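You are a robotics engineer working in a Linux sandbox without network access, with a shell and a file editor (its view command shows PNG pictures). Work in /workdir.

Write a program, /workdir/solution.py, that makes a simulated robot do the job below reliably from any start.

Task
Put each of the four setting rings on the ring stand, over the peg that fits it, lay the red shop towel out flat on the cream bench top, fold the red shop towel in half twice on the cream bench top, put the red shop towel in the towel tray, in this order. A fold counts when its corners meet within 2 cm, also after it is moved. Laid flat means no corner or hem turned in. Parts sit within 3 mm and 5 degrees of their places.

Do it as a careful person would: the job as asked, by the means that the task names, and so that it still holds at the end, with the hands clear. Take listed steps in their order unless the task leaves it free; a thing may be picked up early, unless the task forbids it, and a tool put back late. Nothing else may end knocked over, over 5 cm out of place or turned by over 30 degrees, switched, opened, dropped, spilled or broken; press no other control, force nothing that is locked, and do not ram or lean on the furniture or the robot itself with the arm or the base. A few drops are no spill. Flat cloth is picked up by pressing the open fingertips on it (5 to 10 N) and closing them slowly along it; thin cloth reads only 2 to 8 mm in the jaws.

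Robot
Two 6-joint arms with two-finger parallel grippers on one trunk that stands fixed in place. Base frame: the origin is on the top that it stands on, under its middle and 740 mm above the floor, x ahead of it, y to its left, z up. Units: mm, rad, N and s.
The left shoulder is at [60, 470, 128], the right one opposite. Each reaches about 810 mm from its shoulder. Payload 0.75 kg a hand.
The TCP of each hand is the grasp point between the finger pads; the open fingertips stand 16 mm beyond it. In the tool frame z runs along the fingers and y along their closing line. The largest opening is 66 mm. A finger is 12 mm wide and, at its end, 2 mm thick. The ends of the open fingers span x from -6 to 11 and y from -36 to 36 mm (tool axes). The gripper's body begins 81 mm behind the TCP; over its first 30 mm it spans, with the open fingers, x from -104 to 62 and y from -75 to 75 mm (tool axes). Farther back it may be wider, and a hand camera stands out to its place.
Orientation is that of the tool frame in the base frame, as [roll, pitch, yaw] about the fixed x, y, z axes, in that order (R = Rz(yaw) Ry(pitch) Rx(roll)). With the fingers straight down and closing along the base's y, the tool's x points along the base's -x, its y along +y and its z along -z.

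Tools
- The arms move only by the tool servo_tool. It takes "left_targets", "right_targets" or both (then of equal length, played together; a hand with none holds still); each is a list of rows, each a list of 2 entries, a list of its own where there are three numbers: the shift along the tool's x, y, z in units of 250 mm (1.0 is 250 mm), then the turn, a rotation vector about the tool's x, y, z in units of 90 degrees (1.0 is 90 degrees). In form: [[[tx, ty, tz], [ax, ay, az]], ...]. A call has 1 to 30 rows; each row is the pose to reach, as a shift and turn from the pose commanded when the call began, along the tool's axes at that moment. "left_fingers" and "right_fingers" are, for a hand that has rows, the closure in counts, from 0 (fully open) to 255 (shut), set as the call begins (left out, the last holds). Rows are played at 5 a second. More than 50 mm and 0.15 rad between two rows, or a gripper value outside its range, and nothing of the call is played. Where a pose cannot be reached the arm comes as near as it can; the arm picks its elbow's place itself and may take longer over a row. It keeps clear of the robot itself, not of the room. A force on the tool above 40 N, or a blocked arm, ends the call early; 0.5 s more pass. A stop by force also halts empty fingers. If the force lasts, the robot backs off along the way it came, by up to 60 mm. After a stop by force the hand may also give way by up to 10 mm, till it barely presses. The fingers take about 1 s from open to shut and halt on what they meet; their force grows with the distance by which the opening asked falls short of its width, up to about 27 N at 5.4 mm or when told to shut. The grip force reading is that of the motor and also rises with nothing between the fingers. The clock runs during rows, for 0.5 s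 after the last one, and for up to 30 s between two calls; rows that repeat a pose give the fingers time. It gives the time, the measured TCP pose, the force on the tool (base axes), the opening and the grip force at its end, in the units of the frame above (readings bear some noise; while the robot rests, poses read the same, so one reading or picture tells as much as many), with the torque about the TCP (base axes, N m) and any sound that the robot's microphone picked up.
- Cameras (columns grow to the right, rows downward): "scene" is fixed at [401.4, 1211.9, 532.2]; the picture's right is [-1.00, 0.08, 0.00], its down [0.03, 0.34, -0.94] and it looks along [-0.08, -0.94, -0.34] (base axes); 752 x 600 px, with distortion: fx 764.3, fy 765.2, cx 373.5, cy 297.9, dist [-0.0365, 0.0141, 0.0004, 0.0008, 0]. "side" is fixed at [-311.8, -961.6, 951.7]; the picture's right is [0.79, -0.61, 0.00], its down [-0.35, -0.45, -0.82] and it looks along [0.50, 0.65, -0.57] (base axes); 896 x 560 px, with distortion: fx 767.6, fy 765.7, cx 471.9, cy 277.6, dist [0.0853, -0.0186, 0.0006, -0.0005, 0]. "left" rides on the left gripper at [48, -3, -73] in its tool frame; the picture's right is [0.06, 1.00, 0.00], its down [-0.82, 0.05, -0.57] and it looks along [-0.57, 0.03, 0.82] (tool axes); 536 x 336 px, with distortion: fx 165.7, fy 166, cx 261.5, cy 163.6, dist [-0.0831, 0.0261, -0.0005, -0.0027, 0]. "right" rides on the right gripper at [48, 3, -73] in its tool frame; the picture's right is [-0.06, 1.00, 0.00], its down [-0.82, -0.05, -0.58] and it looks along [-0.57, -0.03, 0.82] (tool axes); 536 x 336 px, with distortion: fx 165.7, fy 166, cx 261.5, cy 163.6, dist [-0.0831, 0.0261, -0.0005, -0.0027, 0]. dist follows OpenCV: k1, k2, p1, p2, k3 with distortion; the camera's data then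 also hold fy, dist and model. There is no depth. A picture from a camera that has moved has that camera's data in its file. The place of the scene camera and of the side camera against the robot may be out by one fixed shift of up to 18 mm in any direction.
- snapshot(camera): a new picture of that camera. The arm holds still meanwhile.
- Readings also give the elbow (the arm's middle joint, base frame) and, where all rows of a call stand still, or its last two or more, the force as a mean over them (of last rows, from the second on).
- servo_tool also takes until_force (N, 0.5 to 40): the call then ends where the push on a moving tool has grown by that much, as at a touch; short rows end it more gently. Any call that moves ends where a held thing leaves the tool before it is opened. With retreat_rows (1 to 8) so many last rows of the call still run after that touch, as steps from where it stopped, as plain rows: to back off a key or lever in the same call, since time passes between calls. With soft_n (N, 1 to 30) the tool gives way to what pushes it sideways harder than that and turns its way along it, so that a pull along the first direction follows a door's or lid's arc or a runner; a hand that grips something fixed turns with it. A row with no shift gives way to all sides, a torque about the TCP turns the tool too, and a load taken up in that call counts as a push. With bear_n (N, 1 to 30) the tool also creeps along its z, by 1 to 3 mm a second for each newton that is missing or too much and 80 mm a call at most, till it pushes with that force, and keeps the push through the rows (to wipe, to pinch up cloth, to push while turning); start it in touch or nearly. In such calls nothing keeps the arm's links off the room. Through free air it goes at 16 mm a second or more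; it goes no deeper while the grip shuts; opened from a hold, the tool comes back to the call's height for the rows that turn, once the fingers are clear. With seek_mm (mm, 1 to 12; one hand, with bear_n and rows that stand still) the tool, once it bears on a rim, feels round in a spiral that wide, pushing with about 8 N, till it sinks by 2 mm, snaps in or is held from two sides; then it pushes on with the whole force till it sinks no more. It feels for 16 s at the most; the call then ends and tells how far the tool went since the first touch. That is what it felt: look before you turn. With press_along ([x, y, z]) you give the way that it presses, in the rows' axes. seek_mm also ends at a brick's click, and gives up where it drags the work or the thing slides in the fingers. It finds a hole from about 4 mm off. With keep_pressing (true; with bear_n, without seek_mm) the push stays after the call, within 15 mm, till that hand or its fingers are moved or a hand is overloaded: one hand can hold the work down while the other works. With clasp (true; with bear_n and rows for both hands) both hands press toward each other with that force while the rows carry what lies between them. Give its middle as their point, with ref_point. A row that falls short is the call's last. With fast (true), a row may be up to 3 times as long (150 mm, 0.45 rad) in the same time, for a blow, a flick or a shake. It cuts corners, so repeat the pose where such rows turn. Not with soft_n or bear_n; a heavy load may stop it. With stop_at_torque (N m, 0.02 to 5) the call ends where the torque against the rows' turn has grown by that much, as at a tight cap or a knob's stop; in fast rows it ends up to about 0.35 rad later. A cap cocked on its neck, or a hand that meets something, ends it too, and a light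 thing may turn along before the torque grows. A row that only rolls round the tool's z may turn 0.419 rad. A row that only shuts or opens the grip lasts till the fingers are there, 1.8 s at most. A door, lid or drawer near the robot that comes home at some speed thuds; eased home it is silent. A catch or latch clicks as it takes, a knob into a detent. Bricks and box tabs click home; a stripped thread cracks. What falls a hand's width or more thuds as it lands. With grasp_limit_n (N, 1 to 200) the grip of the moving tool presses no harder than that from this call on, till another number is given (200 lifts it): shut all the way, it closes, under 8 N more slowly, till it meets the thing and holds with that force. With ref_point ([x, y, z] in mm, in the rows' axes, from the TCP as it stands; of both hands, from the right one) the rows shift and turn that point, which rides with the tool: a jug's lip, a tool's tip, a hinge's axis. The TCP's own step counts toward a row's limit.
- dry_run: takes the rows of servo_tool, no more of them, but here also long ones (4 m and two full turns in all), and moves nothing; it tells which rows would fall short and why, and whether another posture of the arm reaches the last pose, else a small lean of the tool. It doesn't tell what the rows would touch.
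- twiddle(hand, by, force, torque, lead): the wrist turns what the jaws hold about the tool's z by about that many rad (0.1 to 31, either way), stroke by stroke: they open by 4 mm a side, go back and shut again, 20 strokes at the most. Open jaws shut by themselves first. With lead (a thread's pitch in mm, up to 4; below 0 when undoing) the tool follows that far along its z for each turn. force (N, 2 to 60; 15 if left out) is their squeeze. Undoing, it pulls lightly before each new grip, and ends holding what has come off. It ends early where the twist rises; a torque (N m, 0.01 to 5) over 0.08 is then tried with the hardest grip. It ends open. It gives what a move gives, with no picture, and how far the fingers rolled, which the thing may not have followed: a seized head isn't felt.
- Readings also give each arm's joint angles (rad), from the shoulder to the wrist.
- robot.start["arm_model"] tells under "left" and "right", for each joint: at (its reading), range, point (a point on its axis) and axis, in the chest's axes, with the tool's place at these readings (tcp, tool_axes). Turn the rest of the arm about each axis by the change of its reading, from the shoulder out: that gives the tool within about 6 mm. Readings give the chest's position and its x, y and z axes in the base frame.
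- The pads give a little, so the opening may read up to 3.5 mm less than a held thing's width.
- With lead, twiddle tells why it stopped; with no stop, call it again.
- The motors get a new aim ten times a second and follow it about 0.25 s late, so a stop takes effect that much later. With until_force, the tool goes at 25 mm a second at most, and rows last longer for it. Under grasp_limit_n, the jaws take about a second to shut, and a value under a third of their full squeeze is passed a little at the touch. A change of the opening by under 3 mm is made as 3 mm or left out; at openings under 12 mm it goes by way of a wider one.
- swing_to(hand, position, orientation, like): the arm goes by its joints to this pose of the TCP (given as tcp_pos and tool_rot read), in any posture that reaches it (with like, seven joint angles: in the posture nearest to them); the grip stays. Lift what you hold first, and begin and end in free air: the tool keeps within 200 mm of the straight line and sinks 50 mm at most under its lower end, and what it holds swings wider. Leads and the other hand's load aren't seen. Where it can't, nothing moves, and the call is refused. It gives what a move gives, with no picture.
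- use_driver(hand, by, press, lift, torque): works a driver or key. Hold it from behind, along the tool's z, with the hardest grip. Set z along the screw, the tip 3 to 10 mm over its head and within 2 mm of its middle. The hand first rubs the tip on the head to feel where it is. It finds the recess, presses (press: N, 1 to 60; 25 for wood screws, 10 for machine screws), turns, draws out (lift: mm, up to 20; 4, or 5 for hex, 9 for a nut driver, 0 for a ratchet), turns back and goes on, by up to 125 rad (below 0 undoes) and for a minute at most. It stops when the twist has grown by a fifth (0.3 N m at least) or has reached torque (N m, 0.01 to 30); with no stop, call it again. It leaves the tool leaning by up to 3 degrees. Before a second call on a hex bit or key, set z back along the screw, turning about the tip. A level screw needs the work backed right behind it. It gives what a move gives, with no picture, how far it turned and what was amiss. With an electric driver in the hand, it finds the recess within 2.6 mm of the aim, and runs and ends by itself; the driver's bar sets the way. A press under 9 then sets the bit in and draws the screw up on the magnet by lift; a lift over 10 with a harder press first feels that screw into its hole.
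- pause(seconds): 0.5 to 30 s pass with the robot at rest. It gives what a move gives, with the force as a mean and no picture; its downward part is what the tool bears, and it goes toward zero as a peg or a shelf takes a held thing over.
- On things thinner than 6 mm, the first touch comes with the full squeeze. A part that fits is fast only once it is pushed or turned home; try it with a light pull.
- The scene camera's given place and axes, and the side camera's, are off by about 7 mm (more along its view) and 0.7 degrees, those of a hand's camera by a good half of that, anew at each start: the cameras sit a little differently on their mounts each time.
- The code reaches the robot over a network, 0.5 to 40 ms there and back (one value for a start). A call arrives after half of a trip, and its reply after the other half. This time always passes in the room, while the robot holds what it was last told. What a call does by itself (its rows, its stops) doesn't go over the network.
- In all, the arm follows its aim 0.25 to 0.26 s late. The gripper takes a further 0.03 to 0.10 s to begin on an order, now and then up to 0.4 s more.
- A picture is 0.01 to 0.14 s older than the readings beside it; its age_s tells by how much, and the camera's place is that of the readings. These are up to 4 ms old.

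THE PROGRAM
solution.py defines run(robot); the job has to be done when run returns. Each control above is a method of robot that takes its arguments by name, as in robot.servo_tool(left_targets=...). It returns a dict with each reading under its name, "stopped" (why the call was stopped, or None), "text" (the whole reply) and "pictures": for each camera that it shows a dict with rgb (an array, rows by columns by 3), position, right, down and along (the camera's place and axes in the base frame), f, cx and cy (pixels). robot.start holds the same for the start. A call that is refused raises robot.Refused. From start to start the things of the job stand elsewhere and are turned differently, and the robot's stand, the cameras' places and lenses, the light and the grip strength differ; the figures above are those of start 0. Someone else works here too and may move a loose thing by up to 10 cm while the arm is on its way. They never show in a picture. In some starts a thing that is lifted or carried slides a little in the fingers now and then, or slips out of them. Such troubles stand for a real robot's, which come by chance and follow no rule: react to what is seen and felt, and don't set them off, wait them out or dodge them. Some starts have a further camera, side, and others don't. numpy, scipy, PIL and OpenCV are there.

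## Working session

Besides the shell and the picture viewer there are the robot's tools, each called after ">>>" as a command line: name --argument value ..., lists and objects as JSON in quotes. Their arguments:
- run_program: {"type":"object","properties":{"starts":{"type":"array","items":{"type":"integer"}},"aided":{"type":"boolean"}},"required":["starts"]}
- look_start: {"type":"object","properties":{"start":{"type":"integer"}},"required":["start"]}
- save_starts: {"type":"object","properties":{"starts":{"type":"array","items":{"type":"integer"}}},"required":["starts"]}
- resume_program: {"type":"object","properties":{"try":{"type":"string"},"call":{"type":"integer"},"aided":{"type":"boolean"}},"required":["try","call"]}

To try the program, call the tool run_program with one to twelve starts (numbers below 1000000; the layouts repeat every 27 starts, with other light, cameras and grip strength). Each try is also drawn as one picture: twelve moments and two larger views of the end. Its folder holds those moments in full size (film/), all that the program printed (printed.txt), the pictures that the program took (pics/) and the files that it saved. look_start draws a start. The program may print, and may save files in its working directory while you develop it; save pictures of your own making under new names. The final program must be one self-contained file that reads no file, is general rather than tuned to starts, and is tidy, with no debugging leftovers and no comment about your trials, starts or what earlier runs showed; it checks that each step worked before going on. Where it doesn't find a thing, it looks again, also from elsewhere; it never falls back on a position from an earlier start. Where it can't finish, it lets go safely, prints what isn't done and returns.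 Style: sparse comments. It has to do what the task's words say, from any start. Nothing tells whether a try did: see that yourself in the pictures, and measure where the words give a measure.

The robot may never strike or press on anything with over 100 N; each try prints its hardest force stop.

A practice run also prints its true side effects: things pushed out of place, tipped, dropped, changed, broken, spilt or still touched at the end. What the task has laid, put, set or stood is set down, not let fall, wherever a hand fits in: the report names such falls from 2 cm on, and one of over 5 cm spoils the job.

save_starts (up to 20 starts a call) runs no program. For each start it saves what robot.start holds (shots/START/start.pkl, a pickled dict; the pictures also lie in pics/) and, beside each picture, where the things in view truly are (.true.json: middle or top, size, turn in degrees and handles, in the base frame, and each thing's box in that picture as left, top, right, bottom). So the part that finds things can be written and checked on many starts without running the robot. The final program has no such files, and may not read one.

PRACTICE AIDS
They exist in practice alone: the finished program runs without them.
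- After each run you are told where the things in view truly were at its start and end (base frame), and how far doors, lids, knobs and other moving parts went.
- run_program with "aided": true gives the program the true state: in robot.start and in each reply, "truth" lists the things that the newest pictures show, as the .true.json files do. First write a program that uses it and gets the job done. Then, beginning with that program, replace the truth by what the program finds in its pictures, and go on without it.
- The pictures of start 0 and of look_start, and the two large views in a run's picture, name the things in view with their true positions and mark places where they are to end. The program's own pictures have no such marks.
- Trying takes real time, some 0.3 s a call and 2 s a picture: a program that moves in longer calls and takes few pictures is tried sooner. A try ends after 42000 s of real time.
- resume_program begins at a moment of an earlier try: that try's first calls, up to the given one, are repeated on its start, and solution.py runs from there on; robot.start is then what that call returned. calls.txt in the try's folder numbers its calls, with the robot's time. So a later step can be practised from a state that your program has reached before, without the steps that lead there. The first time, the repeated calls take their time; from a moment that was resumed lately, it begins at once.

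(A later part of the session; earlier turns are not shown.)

```bash
cd /workdir && cat src/a_core.py
```

```text
"""Rings onto their pegs, then spread, fold and stow the shop towel."""
import itertools

import cv2
import numpy as np
from scipy.optimize import least_squares
from scipy.spatial.transform import Rotation

cv2.setNumThreads(1)

HANDS = ("left", "right")
JOINTS = [0, 1, 3, 4, 5, 6]
UP = np.array([0.0, 0.0, 1.0])
OPEN = 66.0
TIP = 16.0
CLEAR = 125.0


class Trouble(Exception):
    """A step did not work out."""


class Lost(Trouble):
    """A thing is not where it was."""


class Missed(Trouble):
    """The fingers shut on nothing."""


class Refusal(Trouble):
    """The robot would not make a move."""


# ---------------------------------------------------------------- geometry

def rot(v):
    return cv2.Rodrigues(np.asarray(v, float))[0]


def rot_y(a):
    c, s = np.cos(a), np.sin(a)
    return np.array([[c, 0, s], [0, 1, 0], [-s, 0, c]])


def rot_z(a):
    c, s = np.cos(a), np.sin(a)
    return np.array([[c, -s, 0], [s, c, 0], [0, 0, 1]])


def turn_of(R):
    return Rotation.from_matrix(R).as_rotvec()


def pose(p, R):
    T = np.eye(4)
    T[:3, :3], T[:3, 3] = R, p
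    return T


def invert(T):
    return pose(-T[:3, :3].T @ T[:3, 3], T[:3, :3].T)


def carry(T, points):
    return np.asarray(points, float) @ T[:3, :3].T + T[:3, 3]


def shifted(T, d):
    return pose(T[:3, 3] + d, T[:3, :3])


def blend(A, B, t):
    R = A[:3, :3] @ rot(t * turn_of(A[:3, :3].T @ B[:3, :3]))
    return pose(A[:3, 3] + t * (B[:3, 3] - A[:3, 3]), R)


def gap(A, B):
    """Distance and angle between two poses."""
    c = (np.sum(A[:3, :3] * B[:3, :3]) - 1) / 2
    return norm(A[:3, 3] - B[:3, 3]), np.arccos(np.clip(c, -1, 1))


def norm(v):
    return np.linalg.norm(v, axis=-1)


def unit(v):
    v = np.asarray(v, float)
    return v / np.maximum(norm(v), 1e-9)[..., None]


def way(a):
    return np.stack([np.cos(a), np.sin(a)], -1)


def bearing(v):
    return np.arctan2(v[..., 1], v[..., 0])


def wrap(a):
    return (a + np.pi) % (2 * np.pi) - np.pi


def across(v):
    return np.stack([-v[..., 1], v[..., 0]], -1)


def at(xy, z):
    xy = np.asarray(xy, float)[..., :2]
    return np.concatenate([xy, np.broadcast_to(z, xy.shape[:-1])[..., None]], -1)


def frame(place):
    """The pose of a thing that stands at (x, y, turn)."""
    return pose(at(place, 0.0), rot_z(place[2]))


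def compass(n):
    return way(np.arange(n) * 2 * np.pi / n)


def attitude(heading, lean=0.0, toward=None):
    """Fingers down, camera facing `heading`, fingers leaning by `lean` to `toward`."""
    toward = heading if toward is None else toward
    return rot_z(toward) @ rot_y(-lean) @ rot_z(heading - toward) @ np.diag([-1.0, 1.0, -1.0])


# ---------------------------------------------------------------- arms

class Arm:
    """Kinematics of one arm, its calibration and what it was last told."""

    def __init__(self, name, start):
        model = start["arm_model"][name]
        points = np.array(model["point"])[JOINTS]
        q = np.array(model["at"])[JOINTS]
        self.name = name
        self.limits = np.array(model["range"])[JOINTS]
        self.sign = np.sign(model["axis"][0][2])
        self.shoulder = points[1] + start["chest position"]
        self.upper = (rot_z(self.sign * q[0]) @ rot_y(q[1])).T @ (points[2] - points[1]) * [1, 0, 1]
        self.fore = norm(points[4] - points[2])
        self.hand = norm(np.array(model["tcp"]) - points[4])
        self.rest = pose(self.shoulder * [1, 1, 0] + [260, 0, 280], attitude(0.0))
        self.offset = np.zeros(6)
        self.mount_given = None
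        self.mount_error = np.eye(4)
        self.read(start)
        self.forget_command()

    def read(self, reply):
        R = Rotation.from_euler("xyz", reply[self.name + "_tool_rot"]).as_matrix()
        self.reading = pose(reply[self.name + "_tcp_pos"], R)
        self.q = self.joints(self.reading)
        self.force = np.array(reply.get(self.name + "_mean force", reply[self.name + "_contact_force"]))
        self.width = reply[self.name + "_gripper_width"]

    def forget_command(self):
        self.command = self.q - (self.play(self.q, 1) + self.play(self.q, -1)) / 2
        self.in_step = False

    def strayed(self):
        lag = self.q - self.command
        return np.any(lag < self.play(self.q, 1) - 0.06) or np.any(lag > self.play(self.q, -1) + 0.06)

    def tool(self, q):
        base = rot_z(self.sign * q[0])
        elbow = base @ rot_y(q[1] + q[2])
        R = elbow @ rot_z(self.sign * q[3]) @ rot_y(q[4]) @ rot_z(self.sign * q[5])
        p = self.shoulder + base @ rot_y(q[1]) @ self.upper + elbow[:, 2] * self.fore + R[:, 2] * self.hand
        return pose(p, R)

    def joints(self, T):
        w = T[:3, 3] - self.hand * T[:3, 2] - self.shoulder
        a, b, d = norm(self.upper), self.fore, norm(w)
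        crank = np.arctan2(self.upper[0], self.upper[2])
        bend = np.arccos(np.clip((d * d - a * a - b * b) / (2 * a * b), -1, 1))
        slope = np.arctan2(np.hypot(w[0], w[1]), w[2]) - np.arctan2(b * np.sin(bend), a + b * np.cos(bend))
        swing = np.arctan2(w[1], w[0])
        R = (rot_z(swing) @ rot_y(slope + bend)).T @ T[:3, :3]
        roll, pitch = np.arctan2(R[1, 2], R[0, 2]), np.arccos(np.clip(R[2, 2], -1, 1))
        spin = np.arctan2(R[2, 1], -R[2, 0])
        if abs(roll) > 2.0 and pitch < 0.8:
            roll, pitch, spin = wrap(roll + np.pi), -pitch, wrap(spin + np.pi)
        return np.array([self.sign * swing, slope - crank, bend + crank, self.sign * roll, pitch, self.sign * spin])

    def stretch(self, T):
        return norm(T[:3, 3] - self.hand * T[:3, 2] - self.shoulder)

    def reaches(self, T, stretch=586.0):
        if not 170 < self.stretch(T) < stretch:
            return False
        q, margin = self.joints(T) - self.offset, np.array([0.1, 0.05, 0.1, 0.1, 0.08, 0.18])
        inside = np.all(q > self.limits[:, 0] + margin) and np.all(q < self.limits[:, 1] - margin)
        return bool(inside and q[4] > 0.15 and abs(q[3]) < 1.9)

    def can_follow(self, route):
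        """Whether all poses are in reach, without a joint having to swing round between them."""
        q = np.array([self.joints(T) for T in route])
        return all(self.reaches(T, 600) for T in route[1:]) and np.abs(np.diff(q, axis=0)).max() < 2.0

    def play(self, q, direction):
        """How far each joint stays off its command after moving that way."""
        out = norm((rot_y(q[1]) @ self.upper + rot_y(q[1] + q[2])[:, 2] * self.fore)[:1])
        rising = np.array([-3.0, 2.0, -1.0, -3.0, -4.0, -4.0])
        falling = np.array([3.0, 0.085 * out, 16.0, 3.0, 4.0, 4.0])
        return np.where(np.asarray(direction) > 0, rising, falling) / 1000

    @property
    def true(self):
        return self.tool(self.q + self.offset)

    @property
    def mount(self):
        return self.mount_given @ self.mount_error

    def outward(self, p):
        return bearing(np.asarray(p, float)[:2] - self.shoulder[:2])

    def span(self, p):
        return norm(np.asarray(p, float)[..., :2] - self.shoulder[:2])


class Rig:
    """Moves and pictures, all in calibrated poses."""

    def __init__(self, robot):
        self.robot = robot
        self.arms = {h: Arm(h, robot.start) for h in HANDS}
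        self.stopped = None
        for h, arm in self.arms.items():
            arm.mount_given = invert(arm.reading) @ View(robot.start["pictures"][h]).T

    def call(self, tool, **arguments):
        try:
            reply = getattr(self.robot, tool)(**arguments)
        except self.robot.Refused as refusal:
            raise Refusal(str(refusal))
        for arm in self.arms.values():
            arm.read(reply)
        self.stopped = reply["stopped"]
        return reply

    def pause(self, seconds=0.5):
        self.call("pause", seconds=seconds)

    def look(self, hand):
        view = View(self.robot.snapshot(camera=hand)["pictures"][hand])
        view.arm = arm = self.arms[hand]
        view.q = arm.joints(view.T @ invert(arm.mount_given))
        view.width = arm.width
        view.place()
        dbg_view(view)  #DBG
        return view

    def send(self, paths, widths=None, **options):
        """Play joint commands as rows."""
        rows = max(len(p) for p in paths.values())
        paths = {h: list(p) + [p[-1]] * (rows - len(p)) for h, p in paths.items()}
        for first in range(0, rows, 30):
            arguments = dict(options)
            for h, path in paths.items():
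                arm = self.arms[h]
                back = invert(arm.tool(arm.command))
                steps = [back @ arm.tool(q) for q in path[first:first + 30]]
                arguments[h + "_targets"] = [
                    [(D[:3, 3] / 250).tolist(), (turn_of(D[:3, :3]) / (np.pi / 2)).tolist()] for D in steps]
                if widths and h in widths:
                    arguments[h + "_fingers"] = int(round(255 * (1 - np.clip(widths[h] / OPEN, 0, 1))))
            self.call("servo_tool", **arguments)
            for h, path in paths.items():
                self.arms[h].command = path[first:first + 30][-1]
                dbg_stray(self.arms[h], options)  #DBG
                if self.stopped or "bear_n" in options or self.arms[h].strayed():
                    self.arms[h].forget_command()
            if self.stopped:
                raise Trouble(self.stopped)

    def follow(self, paths, rest=1, **options):
        """Follow true joint paths, leading each joint by its play."""
        commands = {}
        for h, path in paths.items():
            arm = self.arms[h]
            last, lag, commands[h] = arm.q, arm.q - arm.command, []
            for q in path:
                q = q - arm.offset
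                step = q - last
                if np.abs(step).max() > 1.0:
                    raise Refusal("the wrist can't follow that way")
                room = np.minimum(4 * np.abs(step), 0.02)
                lag = lag + np.clip(arm.play(q, step) - lag, -room, room)
                commands[h].append(q - lag)
                last = q
            commands[h] += commands[h][-1:] * rest
        self.send(self.within_row_limits(commands, 3.1 if options.get("fast") else 1), **options)

    def within_row_limits(self, commands, pace=1):
        rows = max(len(p) for p in commands.values())
        paths = {h: [self.arms[h].command] + p + p[-1:] * (rows - len(p)) for h, p in commands.items()}
        out = {h: [] for h in paths}
        for k in range(rows):
            gaps = [gap(self.arms[h].tool(p[k]), self.arms[h].tool(p[k + 1])) for h, p in paths.items()]
            n = int(max(max(d / 47, a / 0.14) for d, a in gaps) / pace) + 1
            for h, p in paths.items():
                out[h] += [p[k] + (p[k + 1] - p[k]) * (i + 1) / n for i in range(n)]
        return out

    def move(self, goals, step=30.0, **options):
        """Straight moves through one pose or a list of poses a hand, the hands in time."""
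        goals = {h: [self.arms[h].true] + (g if isinstance(g, list) else [g]) for h, g in goals.items()}
        paths = {h: [] for h in goals}
        for k in range(len(next(iter(goals.values()))) - 1):
            gaps = [gap(g[k], g[k + 1]) for g in goals.values()]
            n = int(max(max(d / step, a / 0.11) for d, a in gaps)) + 1
            for h, g in goals.items():
                paths[h] += [self.arms[h].joints(blend(g[k], g[k + 1], (i + 1) / n)) for i in range(n)]
        self.follow(paths, **options)

    def travel(self, goals, floor=0.0, step=42.0, **options):
        """Go by the joints, rising to `floor` first and coming down from it last."""
        routes = {}
        for h, goal in goals.items():
            arm = self.arms[h]
            routes[h] = [arm.true, self.raised(arm, arm.true, floor), self.raised(arm, goal, floor), goal]
        if not all(self.arms[h].in_step for h in goals):
            self.move({h: r[1] for h, r in routes.items()})
            for h in goals:
                self.get_in_step(h)
                routes[h][0] = routes[h][1] = self.arms[h].true
        paths = {h: [] for h in goals}
        for k in range(3):
            ends = {h: [self.arms[h].joints(T) for T in r[k:k + 2]] for h, r in routes.items()}
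            size = max(max(gap(r[k], r[k + 1])[0] / step, np.abs(ends[h][1] - ends[h][0]).max() / 0.125)
                       for h, r in routes.items())
            n = int(np.ceil(size - 0.05))
            for h, (a, b) in ends.items():
                for i in range(n):
                    t = (i + 1) / n
                    on_line = self.arms[h].joints(blend(routes[h][k], routes[h][k + 1], t))
                    paths[h].append(a + (b - a) * t if k == 1 else on_line)
        if not next(iter(paths.values())):
            paths = {h: [self.arms[h].joints(goal)] for h, goal in goals.items()}
        self.follow(paths, **options)

    @staticmethod
    def raised(arm, T, z):
        """The pose lifted to height z, drawn toward the shoulder as far as reach demands."""
        if T[2, 3] >= z:
            return T
        T = pose(at(T[:3, 3], z), T[:3, :3])
        for _ in range(40):
            if arm.stretch(T) < 598:
                break
            T = shifted(T, -5 * at(way(arm.outward(T[:3, 3])), 0))
        return T

    def get_in_step(self, hand, goal=None):
        """Rows count from the commanded pose, which only an absolute move makes known."""
        arm = self.arms[hand]
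        if goal is None and arm.in_step:
            return
        q = arm.command
        if goal is not None:
            q = arm.joints(goal) - arm.offset
            q = q - arm.play(q, q - arm.q)
        T = arm.tool(q)
        try:
            self.call("swing_to", hand=hand, position=T[:3, 3].tolist(), like=np.insert(q, 2, 0.0).tolist(),
                      orientation=Rotation.from_matrix(T[:3, :3]).as_euler("xyz").tolist())
        except Refusal:
            dbg('swing refused')  #DBG
            return None if goal is None else self.move({hand: goal}, step=10)
        arm.command, arm.in_step = q, True
        if self.stopped:
            arm.forget_command()
            raise Trouble(self.stopped)

    def creep(self, hand, goals):
        """Go through close-set poses one call each, learning the joints' play on the way."""
        arm, joint, extra = self.arms[hand], np.arange(6), np.zeros((2, 6))
        for goal in goals:
            q = arm.joints(goal) - arm.offset
            step = q - arm.q
            moving, side = np.abs(step) * [450, 450, 380, 200, 200, 60] > 0.25, (step > 0).astype(int)
            lag, expected = arm.q - arm.command, arm.play(q, step)
            command = np.where(moving, q - expected - extra[side, joint], arm.command)
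            n = int(gap(arm.true, goal)[0] / 6) + 1
            first = arm.command + np.where(moving, lag - expected - extra[side, joint], 0) * 0.7
            rows = [first + (command - first) * (k + 1) / n for k in range(n)]
            self.send(self.within_row_limits({hand: rows + rows[-1:]}))
            extra[side, joint] = np.where(moving, arm.q - arm.command - expected, extra[side, joint])
            dbg('    creep', arm.true[:3, 3] - goal[:3, 3], np.degrees(gap(arm.true, goal)[1]), 'F', arm.force)  #DBG

    def grip(self, widths, rows=5, **options):
        self.send({h: [self.arms[h].command] * rows for h in widths}, widths, **options)

    def press(self, hand, force, rows=4, wiggle=0.0, twist=0.0):
        """Bear straight down, circling and twisting a little if asked."""
        arm = self.arms[hand]
        T, t = arm.tool(arm.command), np.linspace(0, 1, rows)
        circle = way(5 * np.pi * t) * np.minimum(1, 3 * np.minimum(t, 1 - t))[:, None]
        path = [arm.joints(pose(T[:3, 3] + at(wiggle * d, 0), rot_z(twist * d[0]) @ T[:3, :3])) for d in circle]
        self.send({hand: path}, bear_n=force, press_along=(-T[2, :3]).tolist())

    def make_room(self, hand):
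        """Send the other arm to its resting place."""
        for h, arm in self.arms.items():
            if h != hand and gap(arm.true, arm.rest)[0] > 40:
                self.travel({h: arm.rest}, floor=CLEAR, rest=0)


# ---------------------------------------------------------------- pictures

class View:
    """One picture with its camera."""

    def __init__(self, picture):
        self.rgb = np.ascontiguousarray(picture["rgb"])
        self.K = np.array([[picture["f"], 0, picture["cx"]],
                           [0, picture.get("fy", picture["f"]), picture["cy"]], [0, 0, 1.0]])
        self.dist = np.array(picture.get("dist", np.zeros(5)), float)
        u, _, v = np.linalg.svd(np.array([picture["right"], picture["down"], picture["along"]], float).T)
        self.T = pose(picture["position"], u @ v)
        self.arm = self.q = self.width = self.tool = self.bench = None

    def place(self):
        self.tool = self.arm.tool(self.q + self.arm.offset)
        self.T = self.tool @ self.arm.mount

    @property
    def eye(self):
        return self.T[:3, 3]

    def project(self, points):
        c = (np.asarray(points, np.float32) - self.eye.astype(np.float32)) @ self.T[:3, :3].astype(np.float32)
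        z = np.maximum(c[..., 2], 1e-3)
        x, y = c[..., 0] / z, c[..., 1] / z
        lost = (x * x + y * y > 6) | (z < 1)
        x, y = np.where(lost, 0, x), np.where(lost, 0, y)
        r = x * x + y * y
        k1, k2, p1, p2, k3 = self.dist.tolist()
        g = 1 + r * (k1 + r * (k2 + r * k3))
        u = (x * g + 2 * p1 * x * y + p2 * (r + 2 * x * x)) * float(self.K[0, 0]) + float(self.K[0, 2])
        v = (y * g + p1 * (r + 2 * y * y) + 2 * p2 * x * y) * float(self.K[1, 1]) + float(self.K[1, 2])
        return np.stack([np.where(lost, -999, u), np.where(lost, -999, v)], -1)

    def rays(self, pixels):
        pixels = np.asarray(pixels, float)
        n = cv2.undistortPointsIter(pixels.reshape(-1, 1, 2), self.K, self.dist, None, None, (3, 20, 1e-6))
        return at(n.reshape(pixels.shape), 1.0) @ self.T[:3, :3].T

    def hit(self, pixels, z=0.0):
        d = self.rays(pixels)
        return self.eye + d * ((z - self.eye[2]) / np.minimum(d[..., 2], -1e-3))[..., None]

    def sample(self, image, points, outside=0):
        uv = self.project(points)
        flat = uv if uv.ndim == 3 else uv.reshape(1, -1, 2)
        out = cv2.remap(image, flat, None, cv2.INTER_LINEAR, borderValue=(outside,) * 4)
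        return out.reshape(uv.shape[:-1] + image.shape[2:])

    def grain(self, points):
        """Size on the bench of one pixel, in mm."""
        depth = np.abs((points - self.eye) @ self.T[:3, 2])
        return depth / self.K[0, 0] * np.sqrt(depth / self.eye[2])

    def tones(self, blur=0.7):
        """Log brightness, redness and blueness against the bench's own colour."""
        log = np.log(cv2.GaussianBlur(self.rgb.astype(np.float32), (0, 0), blur) + 6)
        tone = np.stack([log.mean(2), log[..., 0] - log[..., 1], log[..., 2] - log[..., 1]], -1)
        if self.bench is None:
            t = tone[::4, ::4].reshape(-1, 3)
            h, w = tone.shape[:2]
            p = self.hit(np.stack(np.meshgrid(np.arange(0, w, 4), np.arange(0, h, 4)), -1).reshape(-1, 2))
            pale = (np.abs(t[:, 1]) < 0.25) & (np.abs(t[:, 2] + 0.15) < 0.35) & (t[:, 0] > np.log(60))
            near = pale & (p[:, 0] > 0) & (p[:, 0] < 660) & (np.abs(p[:, 1]) < 530)
            chosen = t[near] if near.sum() > 100 else t[pale] if pale.any() else t
            self.bench = np.median(chosen, 0)
        return tone - self.bench

    def unhidden(self, blur=0.7):
        """The tones, unknown where the robot hides the scene."""
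        tone = self.tones(blur)
        light, red, blue = np.moveaxis(self.tones(1.3), -1, 0)
        dark = (np.abs(red) < 0.2) & (np.abs(blue) < 0.35) & ((light < -1.25) | (light < -0.6) & (blue > 0.045))
        labels = cv2.connectedComponents(dark.astype(np.uint8))[1]
        rim = np.unique(np.r_[labels[0], labels[-1], labels[:, 0], labels[:, -1]])
        tone[grow(grow(np.isin(labels, rim[rim > 0]), 6), -3)] = np.nan
        return tone

    def cover(self, points):
        """Mask of the hull of some points in the picture."""
        hull = cv2.convexHull(np.round(self.project(points)).astype(np.int32).reshape(-1, 2))
        return cv2.fillConvexPoly(np.zeros(self.rgb.shape[:2], np.uint8), hull, 1) > 0


class Grid:
    """A regular raster over the bench; rows run along x and columns along y."""

    def __init__(self, low, high, cell):
        self.low, self.cell = np.array(low, float), cell
        axes = [np.arange(a, b, cell, dtype=np.float32) for a, b in zip(low, high)]
        self.xy = np.stack(np.meshgrid(*axes, indexing="ij"), -1)
        self.shape = self.xy.shape[:2]

    def points(self, z=0.0):
        return at(self.xy, z).astype(np.float32)

    def place(self, index):
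        return self.low + np.asarray(index, float) * self.cell

    def value(self, image, xy, outside=0):
        index = ((np.asarray(xy)[..., 1::-1] - self.low[::-1]) / self.cell).astype(np.float32)
        flat = index if index.ndim == 3 else index.reshape(1, -1, 2)
        out = cv2.remap(np.asarray(image, np.float32), flat, None, cv2.INTER_LINEAR, borderValue=(outside,) * 4)
        return out.reshape(index.shape[:-1] + image.shape[2:])

    def polygon(self, corners):
        mask = np.zeros(self.shape, np.uint8)
        index = (np.asarray(corners)[:, 1::-1] - self.low[::-1]) / self.cell
        return cv2.fillPoly(mask, [np.round(index * 16).astype(np.int32)], 1, shift=4) > 0


def blur(image, sigma):
    return cv2.GaussianBlur(np.asarray(image, np.float32), (0, 0), sigma)


def grow(mask, radius):
    """Dilate, or erode for a negative radius."""
    disc = cv2.getStructuringElement(cv2.MORPH_ELLIPSE, (2 * abs(radius) + 1,) * 2)
    return (cv2.dilate if radius > 0 else cv2.erode)(mask.astype(np.uint8), disc) > 0


def largest(mask):
    n, labels, stats, _ = cv2.connectedComponentsWithStats(mask.astype(np.uint8))
    return labels == 1 + np.argmax(stats[1:, cv2.CC_STAT_AREA]) if n > 1 else mask
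```

```bash
cd /workdir && cat dev/build.py && ls dev && cat dev/dbg.py 2>/dev/null; cat dev/r.sh dev/ed.py
```

```text
import sys,glob,re
final='--final' in sys.argv
extra=[a for a in sys.argv[1:] if not a.startswith('--')]
src=''.join(open(f).read() for f in sorted(glob.glob('/workdir/src/[a-y]_*.py')))
if final:
    src=''.join(l for l in src.splitlines(True) if '#DBG' not in l)
    src=src.rstrip()+'\n'
else:
    src=src.replace('import itertools\n',"import sys; sys.path.insert(0,'/workdir/dev')\nfrom dbg import *\nimport itertools\n",1)
    open('/workdir/dev/sol.py','w').write(src)
    for e in extra: src+='\n'+open(e).read()
open('/workdir/solution.py','w').write(src)
__pycache__
bad.py
batch.py
build.py
chain.py
chain2.py
cz.py
dbg.py
dec.py
ed.py
f1.py
f1b.py
face.py
fake.py
fit.py
fit2.py
fr.py
go.sh
hem.py
k1.py
last.sh
lay.py
layouts.py
lays.py
lib.py
mont.py
off.py
pinches.py
play.py
play2.py
q.py
r.sh
raw.py
res.sh
rot2.py
see.sh
seq.py
sfm.py
shear.py
sol.py
t1.py
t10.py
t11.py
t12.py
t13.py
t2.py
t3.py
t4.py
t5.py
t6.py
t7.py
t8.py
t9.py
trace.py
trans.py
trans2.py
unf.py
unf2.py
vis.py
x_c1.py
x_c10.py
x_c11.py
x_c12.py
x_c2.py
x_c3.py
x_c4.py
x_c5.py
x_c6.py
x_c7.py
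x_c8.py
x_c9.py
x_cal.py
x_e1.py
x_e10.py
x_e2.py
x_e3.py
x_e4.py
x_e5.py
x_e6.py
x_e7.py
x_e8.py
x_e9.py
x_f1.py
x_f2.py
x_f3.py
x_f4.py
x_f5.py
x_f6.py
x_full.py
x_g1.py
x_g2.py
x_g3.py
x_k1.py
x_k2.py
x_k3.py
x_k4.py
x_l1.py
x_m1.py
x_q.py
x_r1.py
x_r2.py
x_set.py
x_t1.py
x_tmp.py
x_w1.py
x_w2.py
x_w3.py
xlib.py
xlib_old.py
zoom.py
import sys, os, pickle, time, cv2, numpy as np
np.set_printoptions(precision=2,suppress=True,linewidth=220)
STATE={'t0':0,'robot':None,'n':0,'truth':None,'t':0,'views':0}
def _f(a):
    if isinstance(a,(float,np.floating)): return '%.2f'%a
    return str(a)
def dbg(*a):
    with open('log.txt','a') as f: print('[%d %.0fs]'%(STATE['n'],STATE['t']),*[_f(x) for x in a],file=f)
def truth(name=None):
    T=STATE.setdefault('things',{})
    return T if name is None else T.get(name)
def _note(r):
    if 'time' in r: STATE['t0']=STATE['t']; STATE['t']=r['time']
    for t in r.get('truth') or []:
        STATE.setdefault('things',{})[t['name']+('_top' if 'top' in t else '')]=t
class Spy:
    def __init__(s,robot): s.r=robot; s.start=robot.start; s.Refused=robot.Refused; _note(robot.start); STATE['robot']=s
    def __getattr__(s,n):
        def f(**k):
            r=getattr(s.r,n)(**k); STATE['n']+=1; _note(r); STATE['last']=r; _text(n,r); return r
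        return f
def dbg_view(v):
    v.call=STATE['n']; v.truth=dict(truth())
    d=dict(call=v.call,hand=v.arm.name,q=v.q,T=v.T,tool=v.tool,K=v.K,dist=v.dist,width=v.width,truth=v.truth,t=STATE['t'],png=cv2.imencode('.png',v.rgb[...,::-1])[1])
    with open('views.pkl','ab') as f: pickle.dump(d,f)
def save(name,obj): pickle.dump(obj,open(name+'.pkl','wb'))
def show(name,img):
    img=np.asarray(img)
    if img.dtype!=np.uint8: img=np.clip(img*255,0,255).astype(np.uint8)
    cv2.imwrite('%04d_%s.png'%(STATE['n'],name),img[...,::-1] if img.ndim==3 else img)
def snap(*cams):
    for c in cams: STATE['robot'].snapshot(camera=c)
def checkpoint(rig,**extra):
    d=dict(arms={h:dict(a.__dict__) for h,a in rig.arms.items()},n=STATE['n'],things=STATE.get('things'),extra=extra)
    save('ck_%d'%STATE['n'],d); save('ck_last',d); dbg('checkpoint',STATE['n'],time.strftime('%H:%M:%S'))
def restore(robot,Rig,Arm,path):
    import glob
    d=pickle.load(open('/workdir/runs/'+path+'.pkl','rb'))
    STATE['things']=d['things'] or {}
    robot=Spy(robot); STATE['n']=d['n']
    rig=Rig.__new__(Rig); rig.robot=robot; rig.stopped=None; rig.arms={}
    for h,x in d['arms'].items(): a=Arm.__new__(Arm); a.__dict__.update(x); rig.arms[h]=a
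    return rig,d['extra']
def towel():
    t=truth('red shop towel'); return {k:t[k] for k in t if k not in('name','box')}
def corners():
    t=truth('red shop towel'); return np.array(t['own_corners']) if t else np.zeros((4,3))
def dbg_shape(s,tone):
    if STATE.get('robot') is None: return
    C=corners(); t=truth('red shop towel') or {}
    dbg('shape area %.2f'%s.area,'len',[int(x.length) for x in s.sides],'bow',[int(x.bow) for x in s.sides],'corners',s.corners.round().astype(int).tolist(),'| true',C.astype(int).tolist(),t.get('lies_open'),t.get('top_z'))
    im=np.clip(np.exp(tone[...,:1]+np.stack([tone[...,1]*2-tone[...,2],-tone[...,1]-tone[...,2],tone[...,2]*2-tone[...,1]],-1)/3)*190,0,255).astype(np.uint8)
    im=np.ascontiguousarray(im); px=lambda p: tuple(np.round((np.array(p)[1::-1]-s.grid.low[::-1])/s.grid.cell).astype(int).tolist())
    for c in s.corners: cv2.circle(im,px(c),3,(0,0,255),1)
    for c in C: cv2.circle(im,px(c),2,(0,255,0),-1)
    j,i=px(s.centre); im=cv2.copyMakeBorder(im,170,170,170,170,0)[i:i+340,j:j+340]
    show('shape',im[::-1,::-1])
def dbg_pinch(what,rig,poses):
    for h,T in poses.items():
        a=rig.arms[h]; tip=lambda T:T[:3,3]+16*T[:3,2]; d=tip(a.true)-tip(T)
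        dbg(' ',what,h,'at',tip(T)[:2].round(),'err',d.round(1),'closing %.1f'%(d@T[:3,1]),'lean %.2f'%np.arccos(-T[2,2]),'F',a.force[2],'w',a.width)
def dbg_keep(t,what):
    checkpoint(t.rig,world=t.world.__dict__,place=t.place,what=what)
def dbg_snap(what):
    r=STATE['robot'].snapshot(camera='scene'); p=r['pictures']['scene']
    show(what,np.ascontiguousarray(p['rgb'][30:430,176:576])); dbg('  '+what,corners().astype(int).tolist())
def VARIANT():
    return int(os.getcwd().split('start')[-1])

def _text(n,r):
    import re
    L=[l for l in r.get('text','').splitlines() if l.strip() and not re.match(r'(time|left_\w+|right_\w+|chest \w+|left_joint angles|right_joint angles|left_mean force|right_mean force|truth)\b',l)]
    if L and n!='snapshot':
        with open('text.txt','a') as f: print('[%d]'%STATE['n'],n,' | '.join(L)[:500],file=f)

def dbg_stray(a,options):
    if 'bear_n' not in options and a.strayed(): dbg('STRAYED',a.name,((a.q-a.command)*1000).round(),'q',a.q,'F',a.force)
def dbg_snap(what,cam='scene'):
    r=STATE['robot'].snapshot(camera=cam); p=r['pictures'][cam]
    im=p['rgb'][30:430,176:576] if cam=='scene' else p['rgb'][60:460,300:700]
    show(what,np.ascontiguousarray(im)); dbg('  '+what,corners().astype(int).tolist())
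def MINE():
    return os.getcwd().split('/')[-1]
def dbg_snap(what,cam='scene'):
    if cam not in STATE['robot'].start['pictures']: cam='scene'
    r=STATE['robot'].snapshot(camera=cam); p=r['pictures'][cam]
    if cam=='scene': im=p['rgb'][30:430,176:576]
    else:
        c=corners().mean(0)-p['position']; z=c@p['along']; u=int(p['cx']+p['f']*(c@p['right'])/z); v=int(p['cy']+p['f']*(c@p['down'])/z)-20
        im=cv2.resize(cv2.copyMakeBorder(p['rgb'],100,100,100,100,0)[v:v+200,u:u+200],None,fx=2,fy=2,interpolation=cv2.INTER_CUBIC)
    show(what,np.ascontiguousarray(im)); dbg('  '+what,corners().astype(int).tolist())
def NEXT():
    L=open('/tmp/queue.txt').read().splitlines(); open('/tmp/queue.txt','w').write('\n'.join(L[1:])+'\n'); dbg('VARIANT',L[0]); return eval('dict(%s)'%L[0])
def dbg_begin(robot):
    dbg('begin',time.strftime('%H:%M:%S')); return Spy(robot)
def dbg_keep(t,what,rings=None):
    if rings is not None: STATE['rings']=rings
    r=STATE.get('rings')
    dbg('KEEP',what); checkpoint(t.rig,world=t.world.__dict__,folds=t.folds,what=what,home=None if r is None else r.home)
def dbg_stage(T,what,shape):
    C=corners(); D=np.linalg.norm(C[:,None]-C[None],axis=-1); L,a,b=shape.measure()
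    dbg('STAGE',what,'near',np.sort(D,1)[:,1].round().astype(int).tolist(),'max %.0f'%D.max(),'open',(truth('red shop towel') or {}).get('lies_open'),'| seen',L.round().astype(int).tolist(),'lacks %.0f strays %.0f area %.3f'%(a,b,shape.area),'|',C.astype(int).tolist()); dbg_keep(T,what)
def dbg_end(world,rings,undone):
    dbg('END',undone,None if rings.home is None else world.stand-rings.home,time.strftime('%H:%M:%S'))
def dbg_hand(what,cam,point,half=60,k=3):
    r=STATE['robot'].snapshot(camera=cam); p=r['pictures'][cam]; c=np.array(point,float)-p['position']; c=np.array([c@p['right'],c@p['down'],c@p['along']])
    u,v=cv2.projectPoints(c[None],np.zeros(3),np.zeros(3),np.array([[p['f'],0,p['cx']],[0,p['f'],p['cy']],[0,0,1.]]),np.array(p['dist']))[0][0,0].clip(0,[535,335]).astype(int)
    show(what,cv2.resize(cv2.copyMakeBorder(p['rgb'],half,half,half,half,0)[v:v+2*half,u:u+2*half],None,fx=k,fy=k,interpolation=cv2.INTER_CUBIC)); dbg('  '+what,corners().astype(int).tolist())
def cstate(shape):
    C=corners(); B=shape.box(); out=[]
    for c in C:
        b=B[np.linalg.norm(B-c[:2],axis=1).argmin()]; d=np.linalg.norm(b-c[:2])
        out.append((b,'B' if c[2]>3 and (d>11 or c[2]>9) else 'A' if d>13 else '.',int(d),int(c[2])))
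    return out
def cstr(S): return ' '.join('%s%d/%d'%s[1:] for s in S)
def dbg_blunt(shape):
    b=shape.blunt(); dbg('CORNERS',*['%s%d/%d'%s[1:]+'/%.0f'%b[np.linalg.norm(shape.corners-s[0],axis=1).argmin()] for s in cstate(shape)])

def I(v): return str(np.round(v).astype(int).tolist()).replace(' ','')
def dbg_stack(tag,T,d=None):
    if d is not None:
        P=corners(); k=np.argsort(P[:,1]); lo=lambda j:sorted(j,key=lambda k:STATE.get('flatx',-P[:,2])[k]); (rn,rf),(ln,lf)=lo(k[:2]),lo(k[2:]); STATE['o']=[rn,rf,lf,ln]; STATE['d']=d
    elif tag!='carried': STATE['robot'].snapshot(camera='right')
    if 'o' not in STATE: return
    d=STATE['d']; C=corners()[STATE['o']]; a=C[:,:2]@d; b=C[:,:2]@np.array([-d[1],d[0]])
    dbg('STACK',tag,[x.width for x in T.arms.values()],'long',I(a.mean()-a),'side',I(b-b.mean()),'z',I(C[:,2]),'MAX %.0f'%np.linalg.norm(C[:,None,:2]-C[:,:2],axis=-1).max())
_stage=dbg_stage
def dbg_stage(T,what,shape):
    if what=='flat': STATE['flatx']=corners()[:,0]
    _stage(T,what,shape)
#!/bin/bash
cd /workdir; date; for d in $(ls -d runs/* | tail -$1); do echo @${d:5:3}; grep -hE "RESULT|CRASH|Error|Trouble|TROUBLE|STAGE|STACK" $d/log.txt | grep -v before | sed 's/^\[\([0-9]*\) [0-9]*s\] \(RESULT\|STACK\)//' | cut -c1-150; done
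def sub(p,pairs):
    s=open(p).read()
    for a,b in pairs:
        assert s.count(a)==1,(s.count(a),a); s=s.replace(a,b)
    open(p,'w').write(s)
def cut(p,a,b,new):
    s=open(p).read(); i=s.index(a); j=s.index(b,i); open(p,'w').write(s[:i]+new+s[j:])
A,E,F='src/a_core.py','src/e_shape.py','src/f_towel.py'
```

```bash
cd /workdir && awk -F'[][ ]' '($2>=253 && $2<=283) || ($2>=387 && $2<=430)' runs/129_start148/log.txt | grep -v -E "checkpoint|KEEP" | cut -c1-200 | head -70; grep -h -B3 -A1 "pinched" runs/129_*/log.txt runs/128_*/log.txt | grep -E "shut" | cut -c1-140
```

```text
[253 360s] shape area 0.27 len [135, 175, 148, 161] bow [2, 11, 3, 5] corners [[367, 160], [191, 149], [213, 2], [373, 25]] | true [[211, 154, 8], [198, 144, 1], [195, 153, 6], [229, 167, 8]] 0.27 23.
[253 360s] STAGE step2 near [16, 11, 11, 22] max 39 open 0.27 | seen [153, 174, 158, 161] lacks 11 strays 17 area 0.273 | [[211, 154, 8], [198, 144, 1], [195, 153, 6], [229, 167, 8]]
[256 367s] tray [ 0.43 -0.79 -0.  ] 18 0.62
[258 372s]   hover right at [296.  12.] err [-1.6 -1.5  6. ] closing 0.2 lean 0.25 F 2.00 w 27.90
[259 374s]   pressed right at [296.  12.] err [-1.6 -1.9  4.6] closing -0.4 lean 0.25 F 10.13 w 27.80
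[260 376s]   shut right at [296.  12.] err [-1.   0.1  3. ] closing 1.0 lean 0.25 F 9.11 w 0.00
[262 379s] TROUBLE the fingers didn't catch the towel
[267 385s] shape area 0.28 len [135, 175, 153, 160] bow [2, 12, 2, 8] corners [[370, 142], [194, 136], [213, -16], [372, 7]] | true [[213, 140, 8], [200, 131, 1], [197, 140, 6], [232, 153, 8]] 0.28 26
[267 385s] STAGE step2 near [16, 11, 11, 23] max 39 open 0.28 | seen [155, 175, 166, 160] lacks 13 strays 18 area 0.281 | [[213, 140, 8], [200, 131, 1], [197, 140, 6], [232, 153, 8]]
[270 392s] tray [0.07 0.04 0.  ] 17 0.65
[272 397s]   hover right at [297.  -8.] err [-2.5 -1.3  4.9] closing 0.3 lean 0.25 F 1.60 w 31.00
[273 399s]   pressed right at [297.  -8.] err [-2.5 -1.3  4.7] closing 0.3 lean 0.25 F 10.27 w 30.90
[274 401s]   shut right at [297.  -8.] err [-2.3 -1.2  3.7] closing 0.1 lean 0.25 F 1.59 w 0.00
[276 404s] TROUBLE the fingers didn't catch the towel
[281 411s] shape area 0.28 len [135, 174, 154, 160] bow [2, 12, 2, 7] corners [[369, 146], [194, 140], [213, -13], [372, 10]] | true [[213, 143, 8], [200, 134, 1], [197, 143, 6], [232, 156, 8]] 0.28 2
[281 411s] STAGE step2 near [16, 11, 11, 23] max 39 open 0.28 | seen [154, 176, 165, 161] lacks 12 strays 19 area 0.280 | [[213, 143, 8], [200, 134, 1], [197, 143, 6], [232, 156, 8]]
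[281 411s] spread 0 area 0.28 (array([154.19, 175.66, 164.59, 160.58]), np.float64(11.757839434438104), np.float64(18.787733906929372))
[387 594s] shape area 0.27 len [136, 170, 142, 161] bow [4, 10, 2, 6] corners [[367, 162], [197, 148], [215, 6], [375, 25]] | true [[219, 155, 5], [200, 149, 1], [201, 151, 8], [228, 164, 10]] 0.27 23
[387 594s] STAGE step2 near [14, 7, 7, 14] max 33 open 0.27 | seen [154, 173, 153, 163] lacks 12 strays 17 area 0.270 | [[219, 155, 5], [200, 149, 1], [201, 151, 8], [228, 164, 10]]
[390 602s] tray [-0.16  0.   -0.  ] 19 0.66
[392 606s]   hover right at [298.  13.] err [-0.3 -2.1  4.6] closing -0.8 lean 0.25 F 1.62 w 28.10
[393 609s]   pressed right at [298.  13.] err [-0.2 -2.1  4.4] closing -0.9 lean 0.25 F 10.18 w 28.10
[394 611s]   shut right at [298.  13.] err [1.6 1.2 3.3] closing 1.8 lean 0.25 F 8.44 w 0.00
[396 614s] TROUBLE the fingers didn't catch the towel
[401 620s] shape area 0.28 len [138, 170, 147, 159] bow [4, 11, 1, 8] corners [[368, 144], [198, 131], [217, -16], [375, 5]] | true [[221, 139, 5], [202, 132, 1], [203, 135, 8], [231, 148, 10]] 0.27 2
[401 620s] STAGE step2 near [14, 8, 8, 14] max 34 open 0.27 | seen [156, 172, 160, 163] lacks 13 strays 16 area 0.277 | [[221, 139, 5], [202, 132, 1], [203, 135, 8], [231, 148, 10]]
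[404 627s] tray [0.63 0.07 0.01] 17 0.61
[406 632s]   hover right at [300.  -8.] err [-1.4 -1.1  5.5] closing 0.4 lean 0.25 F 1.98 w 31.00
[407 634s]   pressed right at [300.  -8.] err [-1.3 -1.1  4.9] closing 0.3 lean 0.25 F 10.03 w 30.90
[408 636s]   shut right at [300.  -8.] err [-1.   1.9  3.5] closing 2.8 lean 0.25 F 9.15 w 0.00
[410 640s] TROUBLE the fingers didn't catch the towel
[415 647s] shape area 0.28 len [137, 169, 149, 159] bow [3, 11, 1, 8] corners [[371, 120], [201, 110], [218, -38], [377, -18]] | true [[223, 118, 5], [204, 111, 1], [205, 114, 8], [233, 126, 10]] 0.27
[415 647s] STAGE step2 near [14, 8, 8, 14] max 34 open 0.27 | seen [155, 173, 162, 163] lacks 12 strays 17 area 0.278 | [[223, 118, 5], [204, 111, 1], [205, 114, 8], [233, 126, 10]]
[418 654s] tray [-0.18  0.23 -0.  ] 19 0.63
[420 659s]   hover right at [300. -30.] err [-0.1 -1.7  5.5] closing -0.3 lean 0.25 F 1.96 w 34.00
[421 661s]   pressed right at [300. -30.] err [ 0.1 -1.7  5.3] closing -0.4 lean 0.25 F 9.85 w 33.80
[422 663s]   shut right at [300. -30.] err [1.8 0.6 3.5] closing 1.2 lean 0.25 F 8.46 w 0.00
[424 666s] TROUBLE the fingers didn't catch the towel
[429 673s] shape area 0.28 len [138, 169, 149, 160] bow [4, 10, 1, 8] corners [[373, 97], [204, 88], [219, -61], [378, -42]] | true [[226, 95, 5], [207, 89, 1], [207, 91, 8], [236, 104, 10]] 0.27 24.0
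[429 673s] STAGE step2 near [14, 7, 7, 14] max 34 open 0.27 | seen [156, 174, 163, 162] lacks 13 strays 18 area 0.279 | [[226, 95, 5], [207, 89, 1], [207, 91, 8], [236, 104, 10]]
[429 673s] spread 0 area 0.28 (array([156.16, 173.56, 162.75, 161.69]), np.float64(12.738881202352191), np.float64(18.32190045441268))
[500 821s]   shut right at [293.   6.] err [-1.8 -1.5  4.2] closing -0.4 lean 0.25 F 9.32 w 4.30
[245 367s]   shut right at [293.  20.] err [-0.3 -0.2  3.4] closing 0.6 lean 0.25 F 8.33 w 2.20
[263 391s]   shut right at [302.  16.] err [-0.5 -1.2  5.4] closing 0.3 lean 0.25 F 10.15 w 5.80
[865 1488s]   shut right at [295.  -8.] err [0.  1.3 3.3] closing 2.1 lean 0.25 F 9.63 w 1.90
[755 1248s]   shut right at [290. -16.] err [-0.9 -0.5  3.7] closing 0.3 lean 0.25 F 9.44 w 4.40
[445 700s]   shut right at [293.  11.] err [-0.2 -0.6  4.5] closing 0.5 lean 0.25 F 11.22 w 4.00
[864 1396s]   shut right at [295.  19.] err [-1.6  0.2  5.9] closing 1.8 lean 0.25 F 12.06 w 5.60
[880 1323s]   shut right at [291.  34.] err [-0.  -2.6  5.9] closing -1.1 lean 0.25 F 10.63 w 5.00
[460 744s]   shut right at [294. -17.] err [-0.7 -1.8  4.3] closing -0.7 lean 0.25 F 5.56 w 4.00
[817 1329s]   shut right at [293. -14.] err [-1.9 -1.1  4.6] closing 0.3 lean 0.25 F 9.98 w 6.40
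[784 1143s]   shut right at [300.  14.] err [-0.4 -1.5  4.7] closing -0.2 lean 0.25 F 9.87 w 7.30
[801 1322s]   shut right at [291. -13.] err [0.5 0.  3.9] closing 1.0 lean 0.25 F 8.34 w 4.20
```

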